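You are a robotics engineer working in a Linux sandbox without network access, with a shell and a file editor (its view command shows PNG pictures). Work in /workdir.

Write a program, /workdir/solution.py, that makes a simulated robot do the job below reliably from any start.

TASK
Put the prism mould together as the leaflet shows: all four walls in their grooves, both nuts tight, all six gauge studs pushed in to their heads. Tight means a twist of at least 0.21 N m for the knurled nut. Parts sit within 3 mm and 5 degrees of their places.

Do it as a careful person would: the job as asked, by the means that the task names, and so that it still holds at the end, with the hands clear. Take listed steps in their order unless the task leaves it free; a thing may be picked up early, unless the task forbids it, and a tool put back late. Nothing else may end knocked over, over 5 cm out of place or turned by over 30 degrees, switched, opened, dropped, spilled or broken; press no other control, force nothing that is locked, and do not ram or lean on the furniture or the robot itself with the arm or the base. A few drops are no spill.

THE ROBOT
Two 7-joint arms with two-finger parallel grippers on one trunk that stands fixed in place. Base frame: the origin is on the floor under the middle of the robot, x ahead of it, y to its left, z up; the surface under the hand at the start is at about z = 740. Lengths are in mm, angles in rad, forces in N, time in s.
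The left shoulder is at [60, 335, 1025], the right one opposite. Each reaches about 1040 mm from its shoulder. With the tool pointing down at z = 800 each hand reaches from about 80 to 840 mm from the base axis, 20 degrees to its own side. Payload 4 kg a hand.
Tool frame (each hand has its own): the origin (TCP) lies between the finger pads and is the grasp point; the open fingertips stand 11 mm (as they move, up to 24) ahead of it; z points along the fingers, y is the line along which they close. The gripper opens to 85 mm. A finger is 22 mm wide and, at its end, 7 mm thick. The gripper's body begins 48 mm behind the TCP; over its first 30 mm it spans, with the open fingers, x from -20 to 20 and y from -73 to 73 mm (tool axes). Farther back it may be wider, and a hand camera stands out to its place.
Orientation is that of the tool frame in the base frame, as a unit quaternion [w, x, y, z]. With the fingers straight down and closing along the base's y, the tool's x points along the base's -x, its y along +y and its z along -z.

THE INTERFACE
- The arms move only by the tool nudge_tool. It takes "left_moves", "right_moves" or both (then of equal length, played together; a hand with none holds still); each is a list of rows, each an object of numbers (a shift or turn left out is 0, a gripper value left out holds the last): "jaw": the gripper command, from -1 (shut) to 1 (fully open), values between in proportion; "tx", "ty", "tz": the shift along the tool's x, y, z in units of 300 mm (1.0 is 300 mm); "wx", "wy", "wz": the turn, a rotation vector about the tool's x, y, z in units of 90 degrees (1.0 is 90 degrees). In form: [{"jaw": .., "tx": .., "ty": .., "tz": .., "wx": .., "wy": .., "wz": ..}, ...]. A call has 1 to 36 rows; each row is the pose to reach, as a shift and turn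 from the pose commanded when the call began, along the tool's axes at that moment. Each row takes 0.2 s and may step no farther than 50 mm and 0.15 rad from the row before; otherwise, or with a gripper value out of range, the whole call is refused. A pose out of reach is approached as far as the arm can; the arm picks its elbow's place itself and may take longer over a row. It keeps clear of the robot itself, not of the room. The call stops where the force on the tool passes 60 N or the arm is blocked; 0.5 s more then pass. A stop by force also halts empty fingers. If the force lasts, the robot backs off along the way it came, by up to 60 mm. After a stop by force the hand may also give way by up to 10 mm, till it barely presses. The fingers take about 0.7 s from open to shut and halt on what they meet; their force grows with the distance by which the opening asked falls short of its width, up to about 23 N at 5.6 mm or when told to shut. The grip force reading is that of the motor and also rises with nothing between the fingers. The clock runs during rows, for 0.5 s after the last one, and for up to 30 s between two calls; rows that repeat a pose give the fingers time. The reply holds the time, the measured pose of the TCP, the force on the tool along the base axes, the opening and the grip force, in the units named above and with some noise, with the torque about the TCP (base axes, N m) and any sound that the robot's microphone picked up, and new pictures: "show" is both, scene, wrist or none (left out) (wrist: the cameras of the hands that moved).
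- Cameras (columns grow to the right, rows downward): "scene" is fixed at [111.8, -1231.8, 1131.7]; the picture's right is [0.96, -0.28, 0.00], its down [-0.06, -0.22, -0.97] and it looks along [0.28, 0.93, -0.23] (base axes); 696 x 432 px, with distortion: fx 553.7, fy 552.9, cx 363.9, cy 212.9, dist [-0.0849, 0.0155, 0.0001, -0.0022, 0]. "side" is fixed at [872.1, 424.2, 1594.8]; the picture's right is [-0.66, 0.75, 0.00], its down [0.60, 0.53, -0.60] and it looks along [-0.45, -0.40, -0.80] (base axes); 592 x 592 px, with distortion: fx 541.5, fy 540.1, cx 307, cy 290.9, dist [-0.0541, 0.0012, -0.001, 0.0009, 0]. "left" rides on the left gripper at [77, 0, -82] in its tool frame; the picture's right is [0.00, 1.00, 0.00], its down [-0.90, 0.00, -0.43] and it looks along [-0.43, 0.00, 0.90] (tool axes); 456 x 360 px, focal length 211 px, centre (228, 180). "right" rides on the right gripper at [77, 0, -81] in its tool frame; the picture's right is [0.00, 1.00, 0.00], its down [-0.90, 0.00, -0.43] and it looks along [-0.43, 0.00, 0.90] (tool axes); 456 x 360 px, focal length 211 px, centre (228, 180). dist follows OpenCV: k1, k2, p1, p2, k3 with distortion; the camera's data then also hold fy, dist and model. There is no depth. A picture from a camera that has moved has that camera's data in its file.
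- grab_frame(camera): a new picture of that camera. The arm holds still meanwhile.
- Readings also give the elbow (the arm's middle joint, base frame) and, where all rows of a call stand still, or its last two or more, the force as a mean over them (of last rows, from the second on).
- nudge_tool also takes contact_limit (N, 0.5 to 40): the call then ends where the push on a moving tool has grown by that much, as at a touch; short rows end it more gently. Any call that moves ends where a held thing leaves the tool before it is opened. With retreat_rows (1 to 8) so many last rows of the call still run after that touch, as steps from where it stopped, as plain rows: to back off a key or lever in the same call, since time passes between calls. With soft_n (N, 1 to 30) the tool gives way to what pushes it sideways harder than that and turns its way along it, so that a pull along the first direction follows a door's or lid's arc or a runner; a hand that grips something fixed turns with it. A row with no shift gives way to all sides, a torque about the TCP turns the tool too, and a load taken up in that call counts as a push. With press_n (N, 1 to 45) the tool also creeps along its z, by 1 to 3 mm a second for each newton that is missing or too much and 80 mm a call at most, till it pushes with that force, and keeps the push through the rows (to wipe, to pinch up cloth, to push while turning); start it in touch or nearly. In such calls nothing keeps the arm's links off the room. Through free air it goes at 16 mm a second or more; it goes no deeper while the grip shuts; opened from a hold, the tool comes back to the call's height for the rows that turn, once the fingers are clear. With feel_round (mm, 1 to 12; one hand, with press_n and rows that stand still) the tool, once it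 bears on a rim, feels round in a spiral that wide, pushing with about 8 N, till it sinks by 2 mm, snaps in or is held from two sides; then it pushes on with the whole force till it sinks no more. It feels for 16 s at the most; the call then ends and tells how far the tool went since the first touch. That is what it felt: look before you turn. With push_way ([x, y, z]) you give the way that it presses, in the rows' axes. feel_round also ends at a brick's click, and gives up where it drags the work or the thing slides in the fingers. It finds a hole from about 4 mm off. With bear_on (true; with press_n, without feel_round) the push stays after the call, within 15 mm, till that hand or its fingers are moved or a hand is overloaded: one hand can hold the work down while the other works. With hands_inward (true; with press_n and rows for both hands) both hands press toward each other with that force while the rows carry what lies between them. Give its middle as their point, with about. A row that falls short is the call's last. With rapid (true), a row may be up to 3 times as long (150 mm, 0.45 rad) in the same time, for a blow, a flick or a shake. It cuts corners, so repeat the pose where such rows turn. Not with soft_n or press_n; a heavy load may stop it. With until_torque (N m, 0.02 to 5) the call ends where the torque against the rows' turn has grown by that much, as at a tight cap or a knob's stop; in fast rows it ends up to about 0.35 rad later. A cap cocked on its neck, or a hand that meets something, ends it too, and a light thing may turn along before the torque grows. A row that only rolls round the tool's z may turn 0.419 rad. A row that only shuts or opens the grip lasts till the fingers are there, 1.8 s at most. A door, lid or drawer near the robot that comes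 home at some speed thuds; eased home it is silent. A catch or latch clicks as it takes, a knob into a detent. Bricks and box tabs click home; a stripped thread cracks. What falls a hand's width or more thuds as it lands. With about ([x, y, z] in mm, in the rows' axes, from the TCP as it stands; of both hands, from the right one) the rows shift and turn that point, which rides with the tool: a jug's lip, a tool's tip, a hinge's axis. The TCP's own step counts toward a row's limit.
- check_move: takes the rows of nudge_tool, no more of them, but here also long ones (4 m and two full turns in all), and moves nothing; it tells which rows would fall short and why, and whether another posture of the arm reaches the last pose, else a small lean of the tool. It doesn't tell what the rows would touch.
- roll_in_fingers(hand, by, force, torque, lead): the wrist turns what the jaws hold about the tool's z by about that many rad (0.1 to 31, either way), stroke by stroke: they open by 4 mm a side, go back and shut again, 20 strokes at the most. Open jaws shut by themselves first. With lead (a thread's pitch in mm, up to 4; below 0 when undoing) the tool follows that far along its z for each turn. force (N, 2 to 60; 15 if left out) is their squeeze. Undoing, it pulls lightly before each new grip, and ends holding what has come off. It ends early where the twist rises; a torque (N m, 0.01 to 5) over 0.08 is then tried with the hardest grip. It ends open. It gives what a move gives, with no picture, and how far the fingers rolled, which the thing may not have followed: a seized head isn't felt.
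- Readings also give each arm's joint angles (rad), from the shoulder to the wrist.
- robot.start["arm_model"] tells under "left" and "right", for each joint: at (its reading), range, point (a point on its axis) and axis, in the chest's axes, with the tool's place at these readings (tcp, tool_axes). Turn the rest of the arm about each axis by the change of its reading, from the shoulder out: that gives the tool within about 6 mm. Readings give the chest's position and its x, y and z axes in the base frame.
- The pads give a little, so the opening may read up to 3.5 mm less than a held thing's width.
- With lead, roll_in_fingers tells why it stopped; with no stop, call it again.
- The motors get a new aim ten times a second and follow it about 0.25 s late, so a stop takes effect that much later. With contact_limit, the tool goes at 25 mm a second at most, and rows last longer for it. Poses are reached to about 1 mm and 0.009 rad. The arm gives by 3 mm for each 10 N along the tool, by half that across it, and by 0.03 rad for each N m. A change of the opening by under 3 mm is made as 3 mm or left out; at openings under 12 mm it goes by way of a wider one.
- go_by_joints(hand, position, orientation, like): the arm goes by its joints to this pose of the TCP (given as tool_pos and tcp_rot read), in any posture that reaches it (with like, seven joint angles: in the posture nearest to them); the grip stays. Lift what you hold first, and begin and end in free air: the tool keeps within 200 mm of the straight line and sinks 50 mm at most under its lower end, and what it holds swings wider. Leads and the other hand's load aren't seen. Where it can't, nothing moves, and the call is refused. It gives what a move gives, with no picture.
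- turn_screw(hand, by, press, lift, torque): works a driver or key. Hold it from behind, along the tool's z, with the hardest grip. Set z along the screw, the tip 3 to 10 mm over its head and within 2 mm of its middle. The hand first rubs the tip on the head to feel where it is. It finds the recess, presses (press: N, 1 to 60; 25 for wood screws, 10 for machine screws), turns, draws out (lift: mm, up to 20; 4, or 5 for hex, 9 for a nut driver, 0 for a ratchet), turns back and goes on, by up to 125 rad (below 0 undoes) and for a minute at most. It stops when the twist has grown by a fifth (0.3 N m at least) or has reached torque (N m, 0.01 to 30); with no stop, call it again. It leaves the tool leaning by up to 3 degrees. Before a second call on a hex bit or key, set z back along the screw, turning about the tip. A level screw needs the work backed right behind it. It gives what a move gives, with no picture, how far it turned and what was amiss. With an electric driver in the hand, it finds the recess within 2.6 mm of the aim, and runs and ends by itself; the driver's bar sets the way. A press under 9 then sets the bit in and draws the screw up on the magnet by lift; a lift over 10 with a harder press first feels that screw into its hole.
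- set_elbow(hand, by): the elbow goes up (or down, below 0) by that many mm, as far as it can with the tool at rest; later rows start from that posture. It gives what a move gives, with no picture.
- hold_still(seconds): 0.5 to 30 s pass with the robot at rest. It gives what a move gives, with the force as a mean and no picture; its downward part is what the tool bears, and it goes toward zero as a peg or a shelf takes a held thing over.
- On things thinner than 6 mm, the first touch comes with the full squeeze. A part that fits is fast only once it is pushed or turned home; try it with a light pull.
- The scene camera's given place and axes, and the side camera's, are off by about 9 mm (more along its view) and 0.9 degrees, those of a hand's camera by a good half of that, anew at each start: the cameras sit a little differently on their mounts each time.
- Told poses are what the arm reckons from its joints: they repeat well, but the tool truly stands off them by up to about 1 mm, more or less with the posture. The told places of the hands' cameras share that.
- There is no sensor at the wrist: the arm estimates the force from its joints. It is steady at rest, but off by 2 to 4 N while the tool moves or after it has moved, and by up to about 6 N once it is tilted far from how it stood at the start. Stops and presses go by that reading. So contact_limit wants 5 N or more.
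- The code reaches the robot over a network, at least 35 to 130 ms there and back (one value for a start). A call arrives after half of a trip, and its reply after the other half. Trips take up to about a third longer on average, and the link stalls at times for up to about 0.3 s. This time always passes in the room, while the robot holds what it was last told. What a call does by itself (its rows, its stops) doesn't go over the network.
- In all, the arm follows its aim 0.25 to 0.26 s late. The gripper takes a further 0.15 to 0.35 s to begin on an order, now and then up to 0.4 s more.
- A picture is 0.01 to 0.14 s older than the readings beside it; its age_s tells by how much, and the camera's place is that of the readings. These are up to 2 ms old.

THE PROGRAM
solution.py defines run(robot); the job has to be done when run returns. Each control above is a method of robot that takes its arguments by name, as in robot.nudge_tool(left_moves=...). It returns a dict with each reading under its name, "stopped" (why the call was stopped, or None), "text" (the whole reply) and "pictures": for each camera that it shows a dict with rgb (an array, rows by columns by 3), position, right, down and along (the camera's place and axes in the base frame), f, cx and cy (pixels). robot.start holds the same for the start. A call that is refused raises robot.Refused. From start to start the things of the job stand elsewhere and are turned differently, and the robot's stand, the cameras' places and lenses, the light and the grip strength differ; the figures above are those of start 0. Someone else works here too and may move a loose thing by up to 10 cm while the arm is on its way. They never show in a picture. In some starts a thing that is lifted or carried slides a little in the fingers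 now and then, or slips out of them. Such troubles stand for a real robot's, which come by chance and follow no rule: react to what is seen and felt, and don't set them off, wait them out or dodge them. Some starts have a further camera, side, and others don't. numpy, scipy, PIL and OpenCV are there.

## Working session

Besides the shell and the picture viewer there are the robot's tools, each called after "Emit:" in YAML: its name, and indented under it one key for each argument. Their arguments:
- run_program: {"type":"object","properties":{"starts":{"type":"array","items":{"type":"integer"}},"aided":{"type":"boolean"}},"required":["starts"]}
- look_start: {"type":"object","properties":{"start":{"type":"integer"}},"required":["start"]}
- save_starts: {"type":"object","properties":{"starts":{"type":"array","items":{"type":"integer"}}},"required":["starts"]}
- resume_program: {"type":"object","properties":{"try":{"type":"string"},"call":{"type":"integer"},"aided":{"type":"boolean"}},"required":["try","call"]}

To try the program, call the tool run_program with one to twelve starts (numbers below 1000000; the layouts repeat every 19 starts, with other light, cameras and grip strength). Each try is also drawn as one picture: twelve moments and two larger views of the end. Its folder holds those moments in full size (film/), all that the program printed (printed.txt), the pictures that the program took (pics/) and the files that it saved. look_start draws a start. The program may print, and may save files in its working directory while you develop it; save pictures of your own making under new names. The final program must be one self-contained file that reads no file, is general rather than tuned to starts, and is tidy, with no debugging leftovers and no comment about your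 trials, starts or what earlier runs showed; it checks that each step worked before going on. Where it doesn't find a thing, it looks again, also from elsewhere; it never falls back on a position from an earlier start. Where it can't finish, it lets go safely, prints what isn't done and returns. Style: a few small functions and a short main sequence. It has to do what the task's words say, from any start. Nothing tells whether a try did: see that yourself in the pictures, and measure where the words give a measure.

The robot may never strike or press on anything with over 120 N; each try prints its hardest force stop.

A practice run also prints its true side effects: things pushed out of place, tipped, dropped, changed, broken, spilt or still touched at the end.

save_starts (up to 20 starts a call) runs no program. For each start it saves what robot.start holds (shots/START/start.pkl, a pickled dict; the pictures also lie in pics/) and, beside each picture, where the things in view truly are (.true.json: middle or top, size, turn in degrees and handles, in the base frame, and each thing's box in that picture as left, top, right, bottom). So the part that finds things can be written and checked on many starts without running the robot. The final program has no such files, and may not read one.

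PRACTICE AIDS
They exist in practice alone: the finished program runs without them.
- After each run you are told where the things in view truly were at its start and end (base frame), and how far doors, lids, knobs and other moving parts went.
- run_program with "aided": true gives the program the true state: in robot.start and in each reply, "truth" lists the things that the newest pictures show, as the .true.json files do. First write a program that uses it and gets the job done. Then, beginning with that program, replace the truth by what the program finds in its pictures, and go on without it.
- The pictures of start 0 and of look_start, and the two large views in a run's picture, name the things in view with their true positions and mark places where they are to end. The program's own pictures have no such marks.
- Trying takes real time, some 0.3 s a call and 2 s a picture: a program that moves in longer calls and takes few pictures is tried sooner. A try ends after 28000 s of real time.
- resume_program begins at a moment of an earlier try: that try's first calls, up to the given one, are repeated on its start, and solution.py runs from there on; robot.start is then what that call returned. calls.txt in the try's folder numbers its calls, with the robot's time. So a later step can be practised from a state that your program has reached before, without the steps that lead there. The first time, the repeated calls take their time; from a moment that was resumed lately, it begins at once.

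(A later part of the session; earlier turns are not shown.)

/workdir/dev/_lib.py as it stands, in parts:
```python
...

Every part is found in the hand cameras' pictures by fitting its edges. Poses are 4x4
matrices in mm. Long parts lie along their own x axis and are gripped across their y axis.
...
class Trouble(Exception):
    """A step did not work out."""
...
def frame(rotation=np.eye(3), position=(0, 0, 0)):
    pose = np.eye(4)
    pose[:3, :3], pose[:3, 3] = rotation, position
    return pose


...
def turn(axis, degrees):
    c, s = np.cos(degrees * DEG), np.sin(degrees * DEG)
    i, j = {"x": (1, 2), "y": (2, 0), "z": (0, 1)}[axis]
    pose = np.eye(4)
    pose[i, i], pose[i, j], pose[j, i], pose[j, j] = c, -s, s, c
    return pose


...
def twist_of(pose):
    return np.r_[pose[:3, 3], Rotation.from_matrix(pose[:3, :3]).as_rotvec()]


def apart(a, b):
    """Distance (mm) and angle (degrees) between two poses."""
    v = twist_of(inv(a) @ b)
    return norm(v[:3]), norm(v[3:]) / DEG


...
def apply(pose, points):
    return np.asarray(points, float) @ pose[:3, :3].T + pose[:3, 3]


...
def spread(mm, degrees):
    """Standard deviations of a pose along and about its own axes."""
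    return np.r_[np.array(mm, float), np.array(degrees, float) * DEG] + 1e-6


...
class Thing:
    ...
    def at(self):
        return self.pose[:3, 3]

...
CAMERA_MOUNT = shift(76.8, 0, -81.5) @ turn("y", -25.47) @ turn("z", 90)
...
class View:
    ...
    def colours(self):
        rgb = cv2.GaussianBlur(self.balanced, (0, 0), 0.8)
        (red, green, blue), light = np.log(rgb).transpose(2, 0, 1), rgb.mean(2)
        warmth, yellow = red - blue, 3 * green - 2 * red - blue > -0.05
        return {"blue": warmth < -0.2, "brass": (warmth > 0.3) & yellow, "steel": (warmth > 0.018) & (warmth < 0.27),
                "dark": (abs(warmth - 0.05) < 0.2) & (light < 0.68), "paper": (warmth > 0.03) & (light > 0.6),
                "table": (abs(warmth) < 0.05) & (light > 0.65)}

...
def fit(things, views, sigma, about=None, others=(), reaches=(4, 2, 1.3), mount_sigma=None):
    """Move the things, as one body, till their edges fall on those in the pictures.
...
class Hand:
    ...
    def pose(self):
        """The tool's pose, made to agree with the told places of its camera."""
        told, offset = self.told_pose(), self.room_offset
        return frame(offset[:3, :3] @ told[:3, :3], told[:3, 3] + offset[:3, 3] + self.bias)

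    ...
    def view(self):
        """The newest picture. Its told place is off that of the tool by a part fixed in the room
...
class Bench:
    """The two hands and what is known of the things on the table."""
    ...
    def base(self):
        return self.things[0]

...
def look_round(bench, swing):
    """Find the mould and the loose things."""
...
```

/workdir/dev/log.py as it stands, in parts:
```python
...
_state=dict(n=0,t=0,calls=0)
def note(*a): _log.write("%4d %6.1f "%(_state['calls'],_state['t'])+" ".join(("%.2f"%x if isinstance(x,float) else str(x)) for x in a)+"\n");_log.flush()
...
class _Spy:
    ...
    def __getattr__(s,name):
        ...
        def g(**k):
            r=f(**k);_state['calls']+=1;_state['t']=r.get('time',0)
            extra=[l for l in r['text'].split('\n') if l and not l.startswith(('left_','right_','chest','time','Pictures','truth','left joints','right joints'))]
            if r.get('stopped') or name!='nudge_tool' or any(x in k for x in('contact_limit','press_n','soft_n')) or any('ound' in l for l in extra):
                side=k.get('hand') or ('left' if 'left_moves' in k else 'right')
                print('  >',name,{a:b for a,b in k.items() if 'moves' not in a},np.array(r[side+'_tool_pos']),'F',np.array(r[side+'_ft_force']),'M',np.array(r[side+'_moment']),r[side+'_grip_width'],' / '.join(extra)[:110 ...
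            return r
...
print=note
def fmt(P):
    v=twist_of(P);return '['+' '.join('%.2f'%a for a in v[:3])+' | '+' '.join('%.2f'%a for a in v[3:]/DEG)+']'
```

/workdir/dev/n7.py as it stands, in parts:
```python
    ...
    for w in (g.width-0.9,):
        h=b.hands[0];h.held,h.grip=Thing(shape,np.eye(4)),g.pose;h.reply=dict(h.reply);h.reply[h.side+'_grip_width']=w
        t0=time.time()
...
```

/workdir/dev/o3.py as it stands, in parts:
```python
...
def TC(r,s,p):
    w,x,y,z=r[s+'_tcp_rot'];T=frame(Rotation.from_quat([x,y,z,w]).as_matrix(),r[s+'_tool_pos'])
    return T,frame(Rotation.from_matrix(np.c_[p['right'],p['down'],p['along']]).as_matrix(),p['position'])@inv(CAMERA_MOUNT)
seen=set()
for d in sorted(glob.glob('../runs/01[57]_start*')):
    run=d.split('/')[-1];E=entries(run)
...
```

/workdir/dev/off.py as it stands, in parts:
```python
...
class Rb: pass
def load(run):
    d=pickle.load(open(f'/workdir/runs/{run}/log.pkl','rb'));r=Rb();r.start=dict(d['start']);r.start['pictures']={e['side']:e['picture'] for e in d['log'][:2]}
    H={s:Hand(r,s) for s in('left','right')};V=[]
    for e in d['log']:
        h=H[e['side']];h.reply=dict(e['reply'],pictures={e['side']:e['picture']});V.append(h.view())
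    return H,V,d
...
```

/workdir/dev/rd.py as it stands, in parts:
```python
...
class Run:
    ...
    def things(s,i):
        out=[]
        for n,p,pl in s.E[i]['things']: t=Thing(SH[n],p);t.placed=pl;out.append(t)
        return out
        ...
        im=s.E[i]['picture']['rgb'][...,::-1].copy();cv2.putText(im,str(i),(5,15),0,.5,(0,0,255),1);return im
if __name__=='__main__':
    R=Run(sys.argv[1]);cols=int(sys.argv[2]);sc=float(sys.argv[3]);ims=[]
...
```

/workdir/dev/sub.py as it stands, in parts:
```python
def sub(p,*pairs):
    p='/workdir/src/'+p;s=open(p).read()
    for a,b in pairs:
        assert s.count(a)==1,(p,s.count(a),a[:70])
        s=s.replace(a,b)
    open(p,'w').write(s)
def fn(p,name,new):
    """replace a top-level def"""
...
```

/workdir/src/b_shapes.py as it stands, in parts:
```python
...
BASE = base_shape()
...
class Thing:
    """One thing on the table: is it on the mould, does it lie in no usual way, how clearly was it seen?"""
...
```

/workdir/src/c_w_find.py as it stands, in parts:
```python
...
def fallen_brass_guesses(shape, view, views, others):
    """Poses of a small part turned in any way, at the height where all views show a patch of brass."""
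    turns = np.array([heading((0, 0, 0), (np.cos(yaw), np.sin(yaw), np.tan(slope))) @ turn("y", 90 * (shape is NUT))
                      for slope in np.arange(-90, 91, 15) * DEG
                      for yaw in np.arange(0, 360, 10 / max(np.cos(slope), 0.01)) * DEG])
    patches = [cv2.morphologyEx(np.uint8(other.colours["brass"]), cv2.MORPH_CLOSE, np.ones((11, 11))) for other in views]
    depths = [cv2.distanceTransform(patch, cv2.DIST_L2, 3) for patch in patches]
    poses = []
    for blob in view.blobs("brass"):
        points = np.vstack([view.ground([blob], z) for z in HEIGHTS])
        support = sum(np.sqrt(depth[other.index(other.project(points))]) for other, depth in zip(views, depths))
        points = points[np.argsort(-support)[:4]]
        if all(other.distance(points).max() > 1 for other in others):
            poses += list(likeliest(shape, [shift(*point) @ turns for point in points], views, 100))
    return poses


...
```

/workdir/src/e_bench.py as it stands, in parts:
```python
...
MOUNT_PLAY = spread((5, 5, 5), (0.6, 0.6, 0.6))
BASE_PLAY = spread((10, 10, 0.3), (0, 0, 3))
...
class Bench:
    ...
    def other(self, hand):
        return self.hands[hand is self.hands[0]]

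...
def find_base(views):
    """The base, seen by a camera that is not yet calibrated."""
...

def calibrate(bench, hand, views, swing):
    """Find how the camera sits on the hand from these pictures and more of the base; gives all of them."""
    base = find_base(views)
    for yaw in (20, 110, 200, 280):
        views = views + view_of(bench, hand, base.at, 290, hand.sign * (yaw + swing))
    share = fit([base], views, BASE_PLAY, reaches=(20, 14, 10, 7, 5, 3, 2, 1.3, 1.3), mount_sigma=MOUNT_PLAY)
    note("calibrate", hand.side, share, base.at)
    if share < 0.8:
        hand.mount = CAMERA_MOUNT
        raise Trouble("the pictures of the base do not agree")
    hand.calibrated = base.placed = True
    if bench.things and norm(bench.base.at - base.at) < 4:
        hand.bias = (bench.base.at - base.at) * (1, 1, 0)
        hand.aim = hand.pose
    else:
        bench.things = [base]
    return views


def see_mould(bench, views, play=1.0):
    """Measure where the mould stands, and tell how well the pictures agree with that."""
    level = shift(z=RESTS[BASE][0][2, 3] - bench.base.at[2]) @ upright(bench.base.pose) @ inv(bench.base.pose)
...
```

```bash
cd /workdir; cat > /tmp/lp.py <<'E'
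import sys,glob,json,os,numpy as np
r=sys.argv[1];a,b=int(sys.argv[2]),int(sys.argv[3])
for f in sorted(glob.glob(f'/workdir/runs/{r}/pics/*.json'),key=lambda f:int(os.path.basename(f).split('_')[0]))[a:b]:
    d=json.load(open(f));p=np.array(d['position']);al=np.array(d['along']);g=p+al*(760-p[2])/al[2]
    print(os.path.basename(f)[:-5],p.round().astype(int),'->',g[:2].round().astype(int),end=' | ')
E
python3 /tmp/lp.py 022_start200 20 75; echo; echo; python3 /tmp/lp.py 023_start200 20 30; echo; awk 'NR>=54 && NR<=135{printf "%s:%s ",$1,$2}' runs/022_start200/calls.txt
```

```text
076_right [454  78 998] -> [540   6] | 080_right [335  78 997] -> [422   4] | 083_right [335 -42 998] -> [ 423 -115] | 086_right [455 -42 998] -> [ 543 -115] | 090_right [456  77 998] -> [542   6] | 093_right [335  77 998] -> [422   6] | 096_right [334 -42 998] -> [ 422 -115] | 100_right [456 -42 997] -> [ 542 -115] | 106_left [634 273 991] -> [767 347] | 110_left [555 271 999] -> [642 345] | 113_left [555 150 998] -> [642 223] | 116_left [635 162 992] -> [765 226] | 120_left [375 362 998] -> [462 435] | 123_left [255 362 999] -> [342 434] | 126_left [256 242 999] -> [343 315] | 130_left [375 243 998] -> [462 315] | 136_right [455  78 997] -> [542   5] | 139_right [336  78 998] -> [422   5] | 143_right [335 -42 998] -> [ 422 -115] | 146_right [456 -42 998] -> [ 543 -115] | 152_left [376 362 998] -> [462 436] | 155_left [255 362 998] -> [342 436] | 158_left [255 242 999] -> [342 315] | 162_left [376 242 998] -> [463 315] | 168_right [624 -36 960] -> [831 -62] | 171_right [573  -7 992] -> [699 -60] | 174_right [ 610 -105  998] -> [ 698 -178] | 177_right [ 618 -140  958] -> [ 835 -186] | 184_left [480 373 999] -> [568 447] | 187_left [360 373 998] -> [447 446] | 190_left [361 253 999] -> [447 326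] | 193_left [481 253 998] -> [567 326] | 199_right [456  78 997] -> [541   5] | 202_right [335  77 998] -> [423   4] | 205_right [336 -42 998] -> [ 424 -115] | 208_right [455 -42 998] -> [ 543 -114] | 214_left [376 362 999] -> [462 436] | 217_left [255 362 998] -> [342 435] | 220_left [255 242 999] -> [342 315] | 223_left [376 242 998] -> [463 315] | 229_right [624 -36 956] -> [828 -63] | 232_right [574  -7 994] -> [698 -60] | 235_right [ 610 -107  998] -> [ 698 -179] | 238_right [ 618 -140  959] -> [ 836 -186] | 244_left [480 372 998] -> [568 446] | 247_left [360 373 999] -> [446 447] | 250_left [361 252 999] -> [447 326] | 253_left [481 253 999] -> [567 327] | 259_right [ 577 -624  998] -> [ 634 -722] | 262_right [ 466 -619  998] -> [ 486 -732] | 266_right [ 443 -759  998] -> [ 552 -798] | 271_right [ 556 -714  990] -> [ 608 -858] | 276_left [410 358 998] -> [498 430] | 279_left [290 358 998] -> [376 432] | 283_left [290 238 999] -> [378 311] | 

077_right [ 595 -221  948] -> [ 505 -220] | 083_right [ 595 -222  873] -> [ 542 -221] | 096_right [ 480 -385 1121] -> [ 406 -544] | 099_right [ 634 -368 1112] -> [ 772 -539] | 103_right [ 613 -129 1109] -> [ 835 -187] | 106_right [ 450 -127 1122] -> [ 379 -284] | 112_left [ 482  388 1122] -> [408 545] | 115_left [ 634  370 1112] -> [773 539] | 119_left [ 614  131 1112] -> [839 188] | 122_left [ 451  127 1122] -> [378 285] | 
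54:103.6 55:134.4 56:141.0 57:141.8 58:146.0 59:146.7 60:147.6 61:149.3 62:150.1 63:150.9 64:152.7 65:153.4 66:154.2 67:156.0 68:156.8 69:174.2 70:176.0 71:176.8 72:177.6 73:179.6 74:180.3 75:181.2 76:183.1 77:183.9 78:184.7 79:186.7 80:187.4 81:200.3 82:203.9 83:204.7 84:208.1 85:208.9 86:209.7 87:211.5 88:212.2 89:213.1 90:215.0 91:215.8 92:216.6 93:218.4 94:219.2 95:230.8 96:233.8 97:234.6 98:235.4 99:237.3 100:238.1 101:238.9 102:240.7 103:241.4 104:242.3 105:244.0 106:244.8 107:257.2 108:259.8 109:260.6 110:264.8 111:265.6 112:266.4 113:268.4 114:269.2 115:270.0 116:271.8 117:272.6 118:273.4 119:275.4 120:276.1 121:287.5 122:291.1 123:291.9 124:294.3 125:295.1 126:295.9 127:297.9 128:298.6 129:299.4 130:301.4 131:302.2 132:303.0 133:305.0 134:305.8 135:318.1 
```

```bash
cd /workdir/dev; cat > rp.py <<'E'
from rd import *
import _lib,json
from PIL import Image
def pics(run):
    out=[]
    for f in sorted(glob.glob(f'/workdir/runs/{run}/pics/*.json'),key=lambda f:(int(os.path.basename(f).split('_')[0]),'left' in f)):
        side=os.path.basename(f)[:-5].split('_')[1]
        if side in('left','right'): out.append((side,f))
    return out
def picture(f):
    d=json.load(open(f));d['rgb']=np.array(Image.open(f[:-5]+'.png').convert('RGB'));return d
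def reply(side,f,opening=85.):
    p=picture(f);cam=frame(Rotation.from_matrix(np.c_[p['right'],p['down'],p['along']]).as_matrix(),p['position'])@inv(CAMERA_MOUNT)
    x,y,z,w=Rotation.from_matrix(cam[:3,:3]).as_quat()
    return {side+'_tcp_rot':[w,x,y,z],side+'_tool_pos':cam[:3,3],side+'_grip_width':opening,'pictures':{side:p},'stopped':None}
ST=pickle.load(open('/workdir/runs/023_start200/start.pkl','rb'))
def replay(run):
    P=pics(run);r=Rb();r.start=dict(ST);pp={}
    for side,f in P[:2]: q=reply(side,f);pp.update(q['pictures']);r.start.update(q)
    r.start['pictures']=pp;b=Bench(r);pos=[2]
    def view_of(bench,hand,*a):
        side,f=P[pos[0]];assert side==hand.side,(side,f);pos[0]+=1;hand.reply=reply(side,f);v=hand.view();v.name=os.path.basename(f);return [v]
    _lib.view_of=view_of;_lib.park=lambda *a:None
    return b,P,pos
if __name__=='__main__':
    _lib.note=lambda *a:print('  ',*a)
    b,P,pos=replay(sys.argv[1]);look_round(b,0);print([(t.shape.name,t.at.round(),t.score) for t in b.unclear])
E
python3 rp.py 022_start200; echo; python3 rp.py 023_start200
```

```text
   calibrate right 0.9828363163727466 [418.63  -1.53 754.  ]
   calibrate left 0.934471629722382 [419.25   0.63 754.02]

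   calibrate right 0.9877661581008176 [418.55  -1.47 753.97]
   calibrate left 0.9392890357767564 [418.82   0.44 754.1 ]Traceback (most recent call last):
  File "/workdir/dev/rp.py", line 27, in <module>
    b,P,pos=replay(sys.argv[1]);look_round(b,0);print([(t.shape.name,t.at.round(),t.score) for t in b.unclear])
                                ~~~~~~~~~~^^^^^
  File "/workdir/dev/_lib.py", line 1072, in look_round
    find_mould(bench, views)
    ~~~~~~~~~~^^^^^^^^^^^^^^
  File "/workdir/dev/_lib.py", line 1037, in find_mould
    see_mould(bench, views, 1 if pose is before else 4)
    ~~~~~~~~~^^^^^^^^^^^^^^^^^^^^^^^^^^^^^^^^^^^^^^^^^^
  File "/workdir/dev/_lib.py", line 1027, in see_mould
    note("mould", share, fmt(inv(bench.base.pose) @ group[0].pose), group[0].at)
                         ^^^
NameError: name 'fmt' is not defined. Did you mean: 'fit'?
Traceback (most recent call last):
  File "/workdir/dev/rp.py", line 27, in <module>
    b,P,pos=replay(sys.argv[1]);look_round(b,0);print([(t.shape.name,t.at.round(),t.score) for t in b.unclear])
                                ~~~~~~~~~~^^^^^
  File "/workdir/dev/_lib.py", line 1072, in look_round
    find_mould(bench, views)
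    ~~~~~~~~~~^^^^^^^^^^^^^^
  File "/workdir/dev/_lib.py", line 1037, in find_mould
    see_mould(bench, views, 1 if pose is before else 4)
    ~~~~~~~~~^^^^^^^^^^^^^^^^^^^^^^^^^^^^^^^^^^^^^^^^^^
  File "/workdir/dev/_lib.py", line 1027, in see_mould
    note("mould", share, fmt(inv(bench.base.pose) @ group[0].pose), group[0].at)
                         ^^^
NameError: name 'fmt' is not defined. Did you mean: 'fit'?
```

```bash
cd /workdir/dev; sed -i 's/^import _lib,json/import _lib,json\n_lib.fmt=lambda P:deg(twist_of(P))/' rp.py; python3 rp.py 022_start200
```

```text
   calibrate right 0.9828363163727466 [418.63  -1.53 754.  ]
   calibrate left 0.934471629722382 [419.25   0.63 754.02]
   mould 0.781286440436215 [ 0.01 -0.01  0.03  0.01  0.   -0.05] [418.65  -1.54 754.03]
   mould 0.7817948987405571 [ 0.  0.  0. -0. -0. -0.] [418.65  -1.54 754.03]
   mould 0.7817876636745069 [-0.   -0.01  0.02  0.01  0.    0.  ] [418.65  -1.54 754.03]
   mould 0.781796044951997 [ 0.  0. -0. -0.  0.  0.] [418.65  -1.54 754.03]
   stock leaflet [768.  42. 873.] 0.66
   stock end plate [455. 139. 760.] 0.75 [ 519. -220.  760.] 0.60?
   stock wall [638. 228. 760.] 0.57? [338. 319. 766.] 0.54? [693. -65. 766.] 0.51? [443. 330. 766.] 0.51?
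   stock nut [ 317. -231.  750.] 0.87 [ 311. -478.  750.] 0.74
   stock gauge stud [ 376. -249.  747.] 0.69 [ 595. -297.  747.] 0.69 [ 361. -319.  747.] 0.67 [ 453. -167.  747.] 0.66 [ 527. -177.  747.] 0.64? [ 479. -273.  747.] 0.54?
[('end plate', array([ 519., -220.,  760.]), np.float64(0.5961272664774868)), ('wall', array([638., 228., 760.]), np.float64(0.5668013774754485)), ('wall', array([338., 319., 766.]), np.float64(0.5424172810548307)), ('wall', array([693., -65., 766.]), np.float64(0.5116621002884038)), ('wall', array([443., 330., 766.]), np.float64(0.5083095111565962)), ('gauge stud', array([ 527., -177.,  747.]), np.float64(0.6381036037836461)), ('gauge stud', array([ 479., -273.,  747.]), np.float64(0.5353423498718554))]
```

```bash
cd /workdir/dev; cat > rp2.py <<'E'
from rp import *
_lib.note=lambda *a:print('  ',*a) if a[0]=='calibrate' else None
def fm(b,V):
    for h in b.hands:
        print(h.side,deg(twist_of(inv(CAMERA_MOUNT)@h.mount)),h.bias,b.base.pose[:2,0])
    print([round(float(fit([Thing(BASE,b.base.pose)],[v],spread((0,0,0),(0,0,0)),reaches=(1.3,))),2) for v in V])
_lib.find_mould=fm;_lib.take_stock=lambda *a:None
for r in sys.argv[1:]:
    b,P,pos=replay(r);look_round(b,0)
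E
python3 rp2.py 022_start200 023_start200
```

```text
Traceback (most recent call last):
  File "/workdir/dev/rp2.py", line 2, in <module>
    _lib.note=lambda *a:print('  ',*a) if a[0]=='calibrate' else None
    ^^^^
NameError: name '_lib' is not defined
```

```bash
cd /workdir/dev; sed -i '1a import _lib' rp2.py; python3 rp2.py 022_start200 023_start200
```

```text
   calibrate right 0.9828363163727466 [418.63  -1.53 754.  ]
   calibrate left 0.934471629722382 [419.25   0.63 754.02]
right [-0.53 -0.88 -2.65  0.15 -0.52  0.1 ] [0. 0. 0.] [1.   0.05]
left [ 0.32  1.12  5.61 -0.31 -0.65  1.01] [-0.61 -2.16 -0.  ] [1.   0.05]
[0.0, 0.0, 0.0, 0.92, 0.96, 0.95, 0.95, 0.95, 0.94, 0.0, 0.0, 0.0, 0.39, 0.72, 0.47, 0.48, 0.51, 0.53]
   calibrate right 0.9877661581008176 [418.55  -1.47 753.97]
   calibrate left 0.9392890357767564 [418.82   0.44 754.1 ]
right [-0.65 -0.9  -2.72  0.12 -0.47  0.02] [0. 0. 0.] [-1.   -0.05]
left [-1.23  0.53  6.6  -0.32  0.04 -0.11] [-0.27 -1.9  -0.  ] [-1.   -0.05]
[0.0, 0.0, 0.0, 0.93, 0.96, 0.95, 0.96, 0.96, 0.95, 0.0, 0.0, 0.0, 0.8, 0.83, 0.94, 0.88, 0.95, 0.95]
```

```bash
cd /workdir/dev; ls -d ../runs/0{1[2-9],2}* | sed 's/..\/runs\///' | tr '\n' ' '; cat > rp3.py <<'E'
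from rp import *
import _lib
from multiprocessing import Pool
def one(r):
    out={}
    of=_lib.fit
    def f(things,views,sigma,**k):
        s=of(things,views,sigma,**k)
        if len(k.get('reaches',()))==9: out[views[0].hand.side]=(s,things[0].pose.copy(),deg(twist_of(inv(CAMERA_MOUNT)@views[0].hand.mount)))
        return s
    _lib.fit=f;_lib.find_mould=lambda *a:None;_lib.take_stock=lambda *a:None
    try:
        b,P,pos=replay(r);look_round(b,0)
    except Exception as e: return r+' '+repr(e)[:60]
    finally: _lib.fit=of
    y=lambda P:np.degrees(np.arctan2(P[1,0],P[0,0]))
    d=(y(out['left'][1])-y(out['right'][1])+90)%180-90
    return f"{r:13s} {out['right'][0]:.2f} {out['left'][0]:.2f} dyaw {d:5.2f} d {(out['left'][1]-out['right'][1])[:3,3]} R {out['right'][2][3:]} L {out['left'][2][3:]}"
if __name__=='__main__':
    with Pool(2) as p:
        for l in p.imap(one,sys.argv[1:]): print(l,flush=True)
E
time python3 rp3.py $(ls -d ../runs/02[1-3]* ../runs/017* ../runs/015* | sed 's/..\/runs\///')
```

```text
012_start0 012_start14 012_start2 012_start3 012_start4 012_start7 013_start7 014_start1 014_start10 014_start11 014_start5 014_start6 014_start7 014_start8 014_start9 015_start0 015_start11 015_start14 015_start2 015_start3 015_start4 015_start5 015_start7 016_start2 017_start101 017_start103 017_start104 017_start105 017_start115 017_start118 017_start31 017_start32 017_start34 017_start35 017_start36 017_start37 019_start104 020_start104 020_start106 020_start110 020_start115 020_start118 020_start36 021_start106 021_start110 021_start118 021_start36 022_start200 022_start201 022_start202 022_start203 022_start204 022_start205 022_start206 022_start207 022_start208 022_start209 022_start210 022_start211 023_start200 023_start209 015_start0 TypeError('one.<locals>.f()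 takes 3 positional arguments but
015_start11 TypeError('one.<locals>.f() takes 3 positional arguments but
015_start14 TypeError('one.<locals>.f() takes 3 positional arguments but
015_start2 TypeError('one.<locals>.f() takes 3 positional arguments but
015_start3 TypeError('one.<locals>.f() takes 3 positional arguments but
015_start4 TypeError('one.<locals>.f() takes 3 positional arguments but
015_start5 TypeError('one.<locals>.f() takes 3 positional arguments but
015_start7 TypeError('one.<locals>.f() takes 3 positional arguments but
017_start101 TypeError('one.<locals>.f() takes 3 positional arguments but
017_start103 TypeError('one.<locals>.f() takes 3 positional arguments but
017_start104 TypeError('one.<locals>.f() takes 3 positional arguments but
017_start105 TypeError('one.<locals>.f() takes 3 positional arguments but
017_start115 TypeError('one.<locals>.f() takes 3 positional arguments but
017_start118 TypeError('one.<locals>.f() takes 3 positional arguments but
017_start31 TypeError('one.<locals>.f() takes 3 positional arguments but
017_start32 TypeError('one.<locals>.f() takes 3 positional arguments but
017_start34 TypeError('one.<locals>.f() takes 3 positional arguments but
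017_start35 TypeError('one.<locals>.f() takes 3 positional arguments but
017_start36 TypeError('one.<locals>.f() takes 3 positional arguments but
017_start37 TypeError('one.<locals>.f() takes 3 positional arguments but
021_start106 TypeError('one.<locals>.f() takes 3 positional arguments but
021_start110 TypeError('one.<locals>.f() takes 3 positional arguments but
021_start118 TypeError('one.<locals>.f() takes 3 positional arguments but
021_start36 TypeError('one.<locals>.f() takes 3 positional arguments but
022_start200 TypeError('one.<locals>.f() takes 3 positional arguments but
022_start201 TypeError('one.<locals>.f() takes 3 positional arguments but
022_start202 TypeError('one.<locals>.f() takes 3 positional arguments but
022_start203 TypeError('one.<locals>.f() takes 3 positional arguments but
022_start204 TypeError('one.<locals>.f() takes 3 positional arguments but
022_start205 TypeError('one.<locals>.f() takes 3 positional arguments but
022_start206 TypeError('one.<locals>.f() takes 3 positional arguments but
022_start207 TypeError('one.<locals>.f() takes 3 positional arguments but
022_start208 TypeError('one.<locals>.f() takes 3 positional arguments but
022_start209 TypeError('one.<locals>.f() takes 3 positional arguments but
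022_start210 TypeError('one.<locals>.f() takes 3 positional arguments but
022_start211 TypeError('one.<locals>.f() takes 3 positional arguments but
023_start200 TypeError('one.<locals>.f() takes 3 positional arguments but
023_start209 TypeError('one.<locals>.f() takes 3 positional arguments but
real	0m4.931s
user	0m7.730s
sys	0m1.345s
```

```bash
cd /workdir/dev; sed -i 's/def f(things,views,sigma,\*\*k)/def f(things,views,sigma,*a,**k)/; s/s=of(things,views,sigma,\*\*k)/s=of(things,views,sigma,*a,**k)/' rp3.py; ls -d ../runs/02[1-3]* ../runs/017* ../runs/015* | sed 's/..\/runs\///' > runlist.txt; time python3 rp3.py $(cat runlist.txt)
```

```text
015_start0    0.96 0.99 dyaw  0.01 d [ 1.36 -1.38 -0.06] R [-0.26  0.32 -0.5 ] L [0.18 0.01 0.04]
015_start11   0.98 0.98 dyaw -0.05 d [-1.3  -0.28 -0.11] R [0.4  0.39 0.36] L [-0.13 -0.3   0.01]
015_start14   0.97 0.97 dyaw -0.05 d [-2.04 -0.55 -0.04] R [ 0.04 -0.05 -0.14] L [ 0.35 -0.11 -0.09]
015_start2    0.95 0.99 dyaw  0.01 d [-0.92  1.05  0.02] R [-0.51  0.25 -0.07] L [ 0.24  0.59 -0.08]
015_start3    0.98 0.98 dyaw -0.17 d [-1.13 -0.65 -0.02] R [ 0.36  0.25 -0.34] L [-0.13 -0.16 -0.8 ]
015_start4    0.91 0.96 dyaw -0.07 d [-1.13  0.52 -0.01] R [ 0.38  0.01 -1.06] L [-0.32  0.11 -0.59]
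015_start5    0.98 0.97 dyaw  0.01 d [-1.44  0.1   0.26] R [ 0.43 -0.13 -0.06] L [0.28 0.21 0.09]
015_start7    0.99 0.98 dyaw  0.06 d [ 1.17 -1.35 -0.35] R [-0.27  0.56  0.4 ] L [ 0.07 -0.03 -0.59]
017_start101  0.99 0.98 dyaw -0.16 d [-0.53  1.63 -0.14] R [-0.66 -0.37  0.28] L [ 0.11 -0.28  0.1 ]
017_start103  0.98 0.97 dyaw -0.09 d [ 1.17 -2.31 -0.25] R [-0.42  0.03 -0.21] L [0.02 0.05 0.11]
017_start104  0.99 0.99 dyaw -0.07 d [ 1.8  -0.65  0.13] R [-0.    0.68  0.02] L [ 0.08 -0.03 -0.31]
017_start105  0.95 0.98 dyaw -0.06 d [ 0.33 -0.11  0.11] R [ 0.45  0.3  -0.28] L [ 0.35  0.18 -0.22]
017_start115  0.97 0.98 dyaw -0.00 d [-3.35  0.51  0.03] R [-0.11 -0.38  0.19] L [ 0.14  0.51 -0.58]
017_start118  0.94 0.95 dyaw -0.27 d [-0.51 -2.1   0.17] R [ 0.53 -0.01 -0.25] L [-0.26 -0.25  0.15]
017_start31   0.99 0.94 dyaw -0.02 d [-0.73 -0.73  0.04] R [-0.1   0.07  0.07] L [0.04 0.34 0.29]
017_start32   0.99 0.97 dyaw  0.17 d [-1.18 -1.62 -0.09] R [ 0.16  0.11 -0.3 ] L [-0.08  0.52 -0.3 ]
017_start34   0.97 0.99 dyaw -0.25 d [ 1.06 -0.15  0.1 ] R [-0.19 -0.76 -0.02] L [-0.06 -0.32 -0.09]
017_start35   0.96 0.98 dyaw -0.09 d [0.13 1.54 0.17] R [-0.65  0.42 -0.03] L [0.68 0.06 0.  ]
017_start36   0.99 0.99 dyaw -0.14 d [ 0.98 -2.49  0.15] R [0.21 0.21 0.12] L [ 0.2   0.2  -0.37]
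017_start37   0.98 0.98 dyaw -0.13 d [-0.27 -0.44  0.1 ] R [ 0.04  0.36 -0.33] L [ 0.24 -0.11  0.08]
021_start106  0.98 0.98 dyaw -0.20 d [ 0.16 -1.81  0.21] R [ 0.09  0.18 -0.07] L [-0.64 -0.27  0.44]
021_start110  0.98 0.98 dyaw -0.20 d [ 0.74 -0.95 -0.01] R [0.52 0.22 0.38] L [-0.14 -0.47  0.02]
021_start118  0.93 0.96 dyaw -0.29 d [-0.41 -2.07  0.16] R [ 0.53  0.01 -0.28] L [-0.23 -0.23  0.13]
021_start36   0.99 0.99 dyaw -0.17 d [ 0.79 -2.47  0.09] R [0.19 0.22 0.12] L [ 0.29  0.23 -0.33]
022_start200  0.98 0.93 dyaw -1.32 d [0.61 2.16 0.03] R [ 0.15 -0.52  0.1 ] L [-0.31 -0.65  1.01]
022_start201  0.99 0.99 dyaw -0.23 d [ 0.59 -1.5  -0.12] R [ 0.08 -0.12 -0.28] L [ 0.09  0.09 -0.12]
022_start202  0.99 0.97 dyaw -0.16 d [-1.22 -1.11  0.11] R [-0.11  0.16 -0.32] L [0.47 0.31 0.22]
022_start203  0.99 0.95 dyaw -0.08 d [-1.59  0.4  -0.12] R [ 0.4   0.07 -0.01] L [-0.93 -0.27 -0.36]
022_start204  0.97 0.98 dyaw -0.02 d [-1.48 -1.26 -0.08] R [-0.2  -0.13  0.42] L [ 0.03  0.03 -0.27]
022_start205  0.94 0.96 dyaw -0.30 d [ 0.87  0.34 -0.1 ] R [ 0.53  0.18 -0.1 ] L [-0.46 -0.19  0.06]
022_start206  0.96 0.98 dyaw  0.02 d [-1.94  1.41 -0.13] R [ 0.3   0.22 -0.24] L [-0.21  0.15  0.86]
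022_start207  0.99 0.97 dyaw -0.35 d [ 1.94  0.87 -0.05] R [-0.19  0.48 -0.37] L [-0.27  0.05  0.08]
022_start208  0.99 0.98 dyaw -0.11 d [0.62 1.18 0.26] R [-0.5  -0.52  0.06] L [ 0.04 -0.6   0.01]
022_start209  0.98 0.99 dyaw  0.00 d [-0.09  1.45  0.19] R [-0.31  0.02 -0.36] L [ 0.12 -0.3   0.06]
022_start210  0.97 0.99 dyaw -0.02 d [-0.79 -1.03  0.12] R [-0.23  0.33  0.02] L [ 0.3   0.2  -0.58]
022_start211  0.99 0.99 dyaw  0.12 d [-1.79  0.32  0.1 ] R [ 0.06  0.73 -0.49] L [ 0.61 -0.29  0.27]
023_start200  0.99 0.94 dyaw -0.12 d [0.27 1.9  0.13] R [ 0.12 -0.47  0.02] L [-0.32  0.04 -0.11]
023_start209  0.98 0.99 dyaw  0.01 d [-0.17  1.59  0.17] R [-0.34  0.03 -0.35] L [ 0.14 -0.28  0.06]
real	2m30.053s
user	4m50.211s
sys	0m4.459s
```

```bash
cd /workdir/dev; cat > e_tmp.py <<'E'
from sub import *
fn('e_bench.py','calibrate','''def calibrate(bench, hand, views, swing):
    """Find how the camera sits on the hand from these pictures and more of the base; gives all of them.
    The base has to appear on either side of the picture, or its turn can't be told from the camera's."""
    base = find_base(views)
    for yaw, aside in hand.sign * (np.array([(20, 80), (110, -80), (200, 80), (280, -80)]) + (swing, 0)):
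        views = views + view_of(bench, hand, base.at + apply(turn("z", yaw), (0, aside, 0)), 290, yaw)
    share = fit([base], views, BASE_PLAY, reaches=(20, 14, 10, 7, 5, 3, 2, 1.3, 1.3), mount_sigma=MOUNT_PLAY)
    known = bench.other(hand).calibrated and norm(bench.base.at - base.at) < 8
    note("calibrate", hand.side, share, base.at, known and fmt(inv(bench.base.pose) @ base.pose), fmt(inv(CAMERA_MOUNT) @ hand.mount))
    if share < 0.8 or (known and 0.7 < apart(bench.base.pose, base.pose)[1] < 179.3):
        for each in bench.hands:
            each.mount, each.calibrated = CAMERA_MOUNT, False
        raise Trouble("the pictures of the base do not agree")
    hand.calibrated = base.placed = True
    if known:
        hand.bias = (bench.base.at - base.at) * (1, 1, 0)
        hand.aim = hand.pose
    else:
        bench.things = [base]
    return views
''')
sub('c_w_find.py',('''    patches = [cv2.morphologyEx(np.uint8(other.colours["brass"]), cv2.MORPH_CLOSE, np.ones((11, 11))) for other in views]
''','''    patches = [cv2.morphologyEx(np.uint8(each.colours["brass"]), cv2.MORPH_CLOSE, np.ones((11, 11))) for each in views]
'''))
E
python3 e_tmp.py; cat > t_stock.py <<'E'
class Enough(BaseException): pass
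def fill(bench,place): raise Enough()
_run=run
_look_round=look_round
def look_round(bench,swing):
    _state['rounds']=_state.get('rounds',0)+1
    if _state['rounds']>3: raise Enough()
    _look_round(bench,swing)
def run(robot):
    try: _run(robot)
    except Enough: pass
E
cd ..; ./build.sh log t_stock
```

```text
(no output)
```

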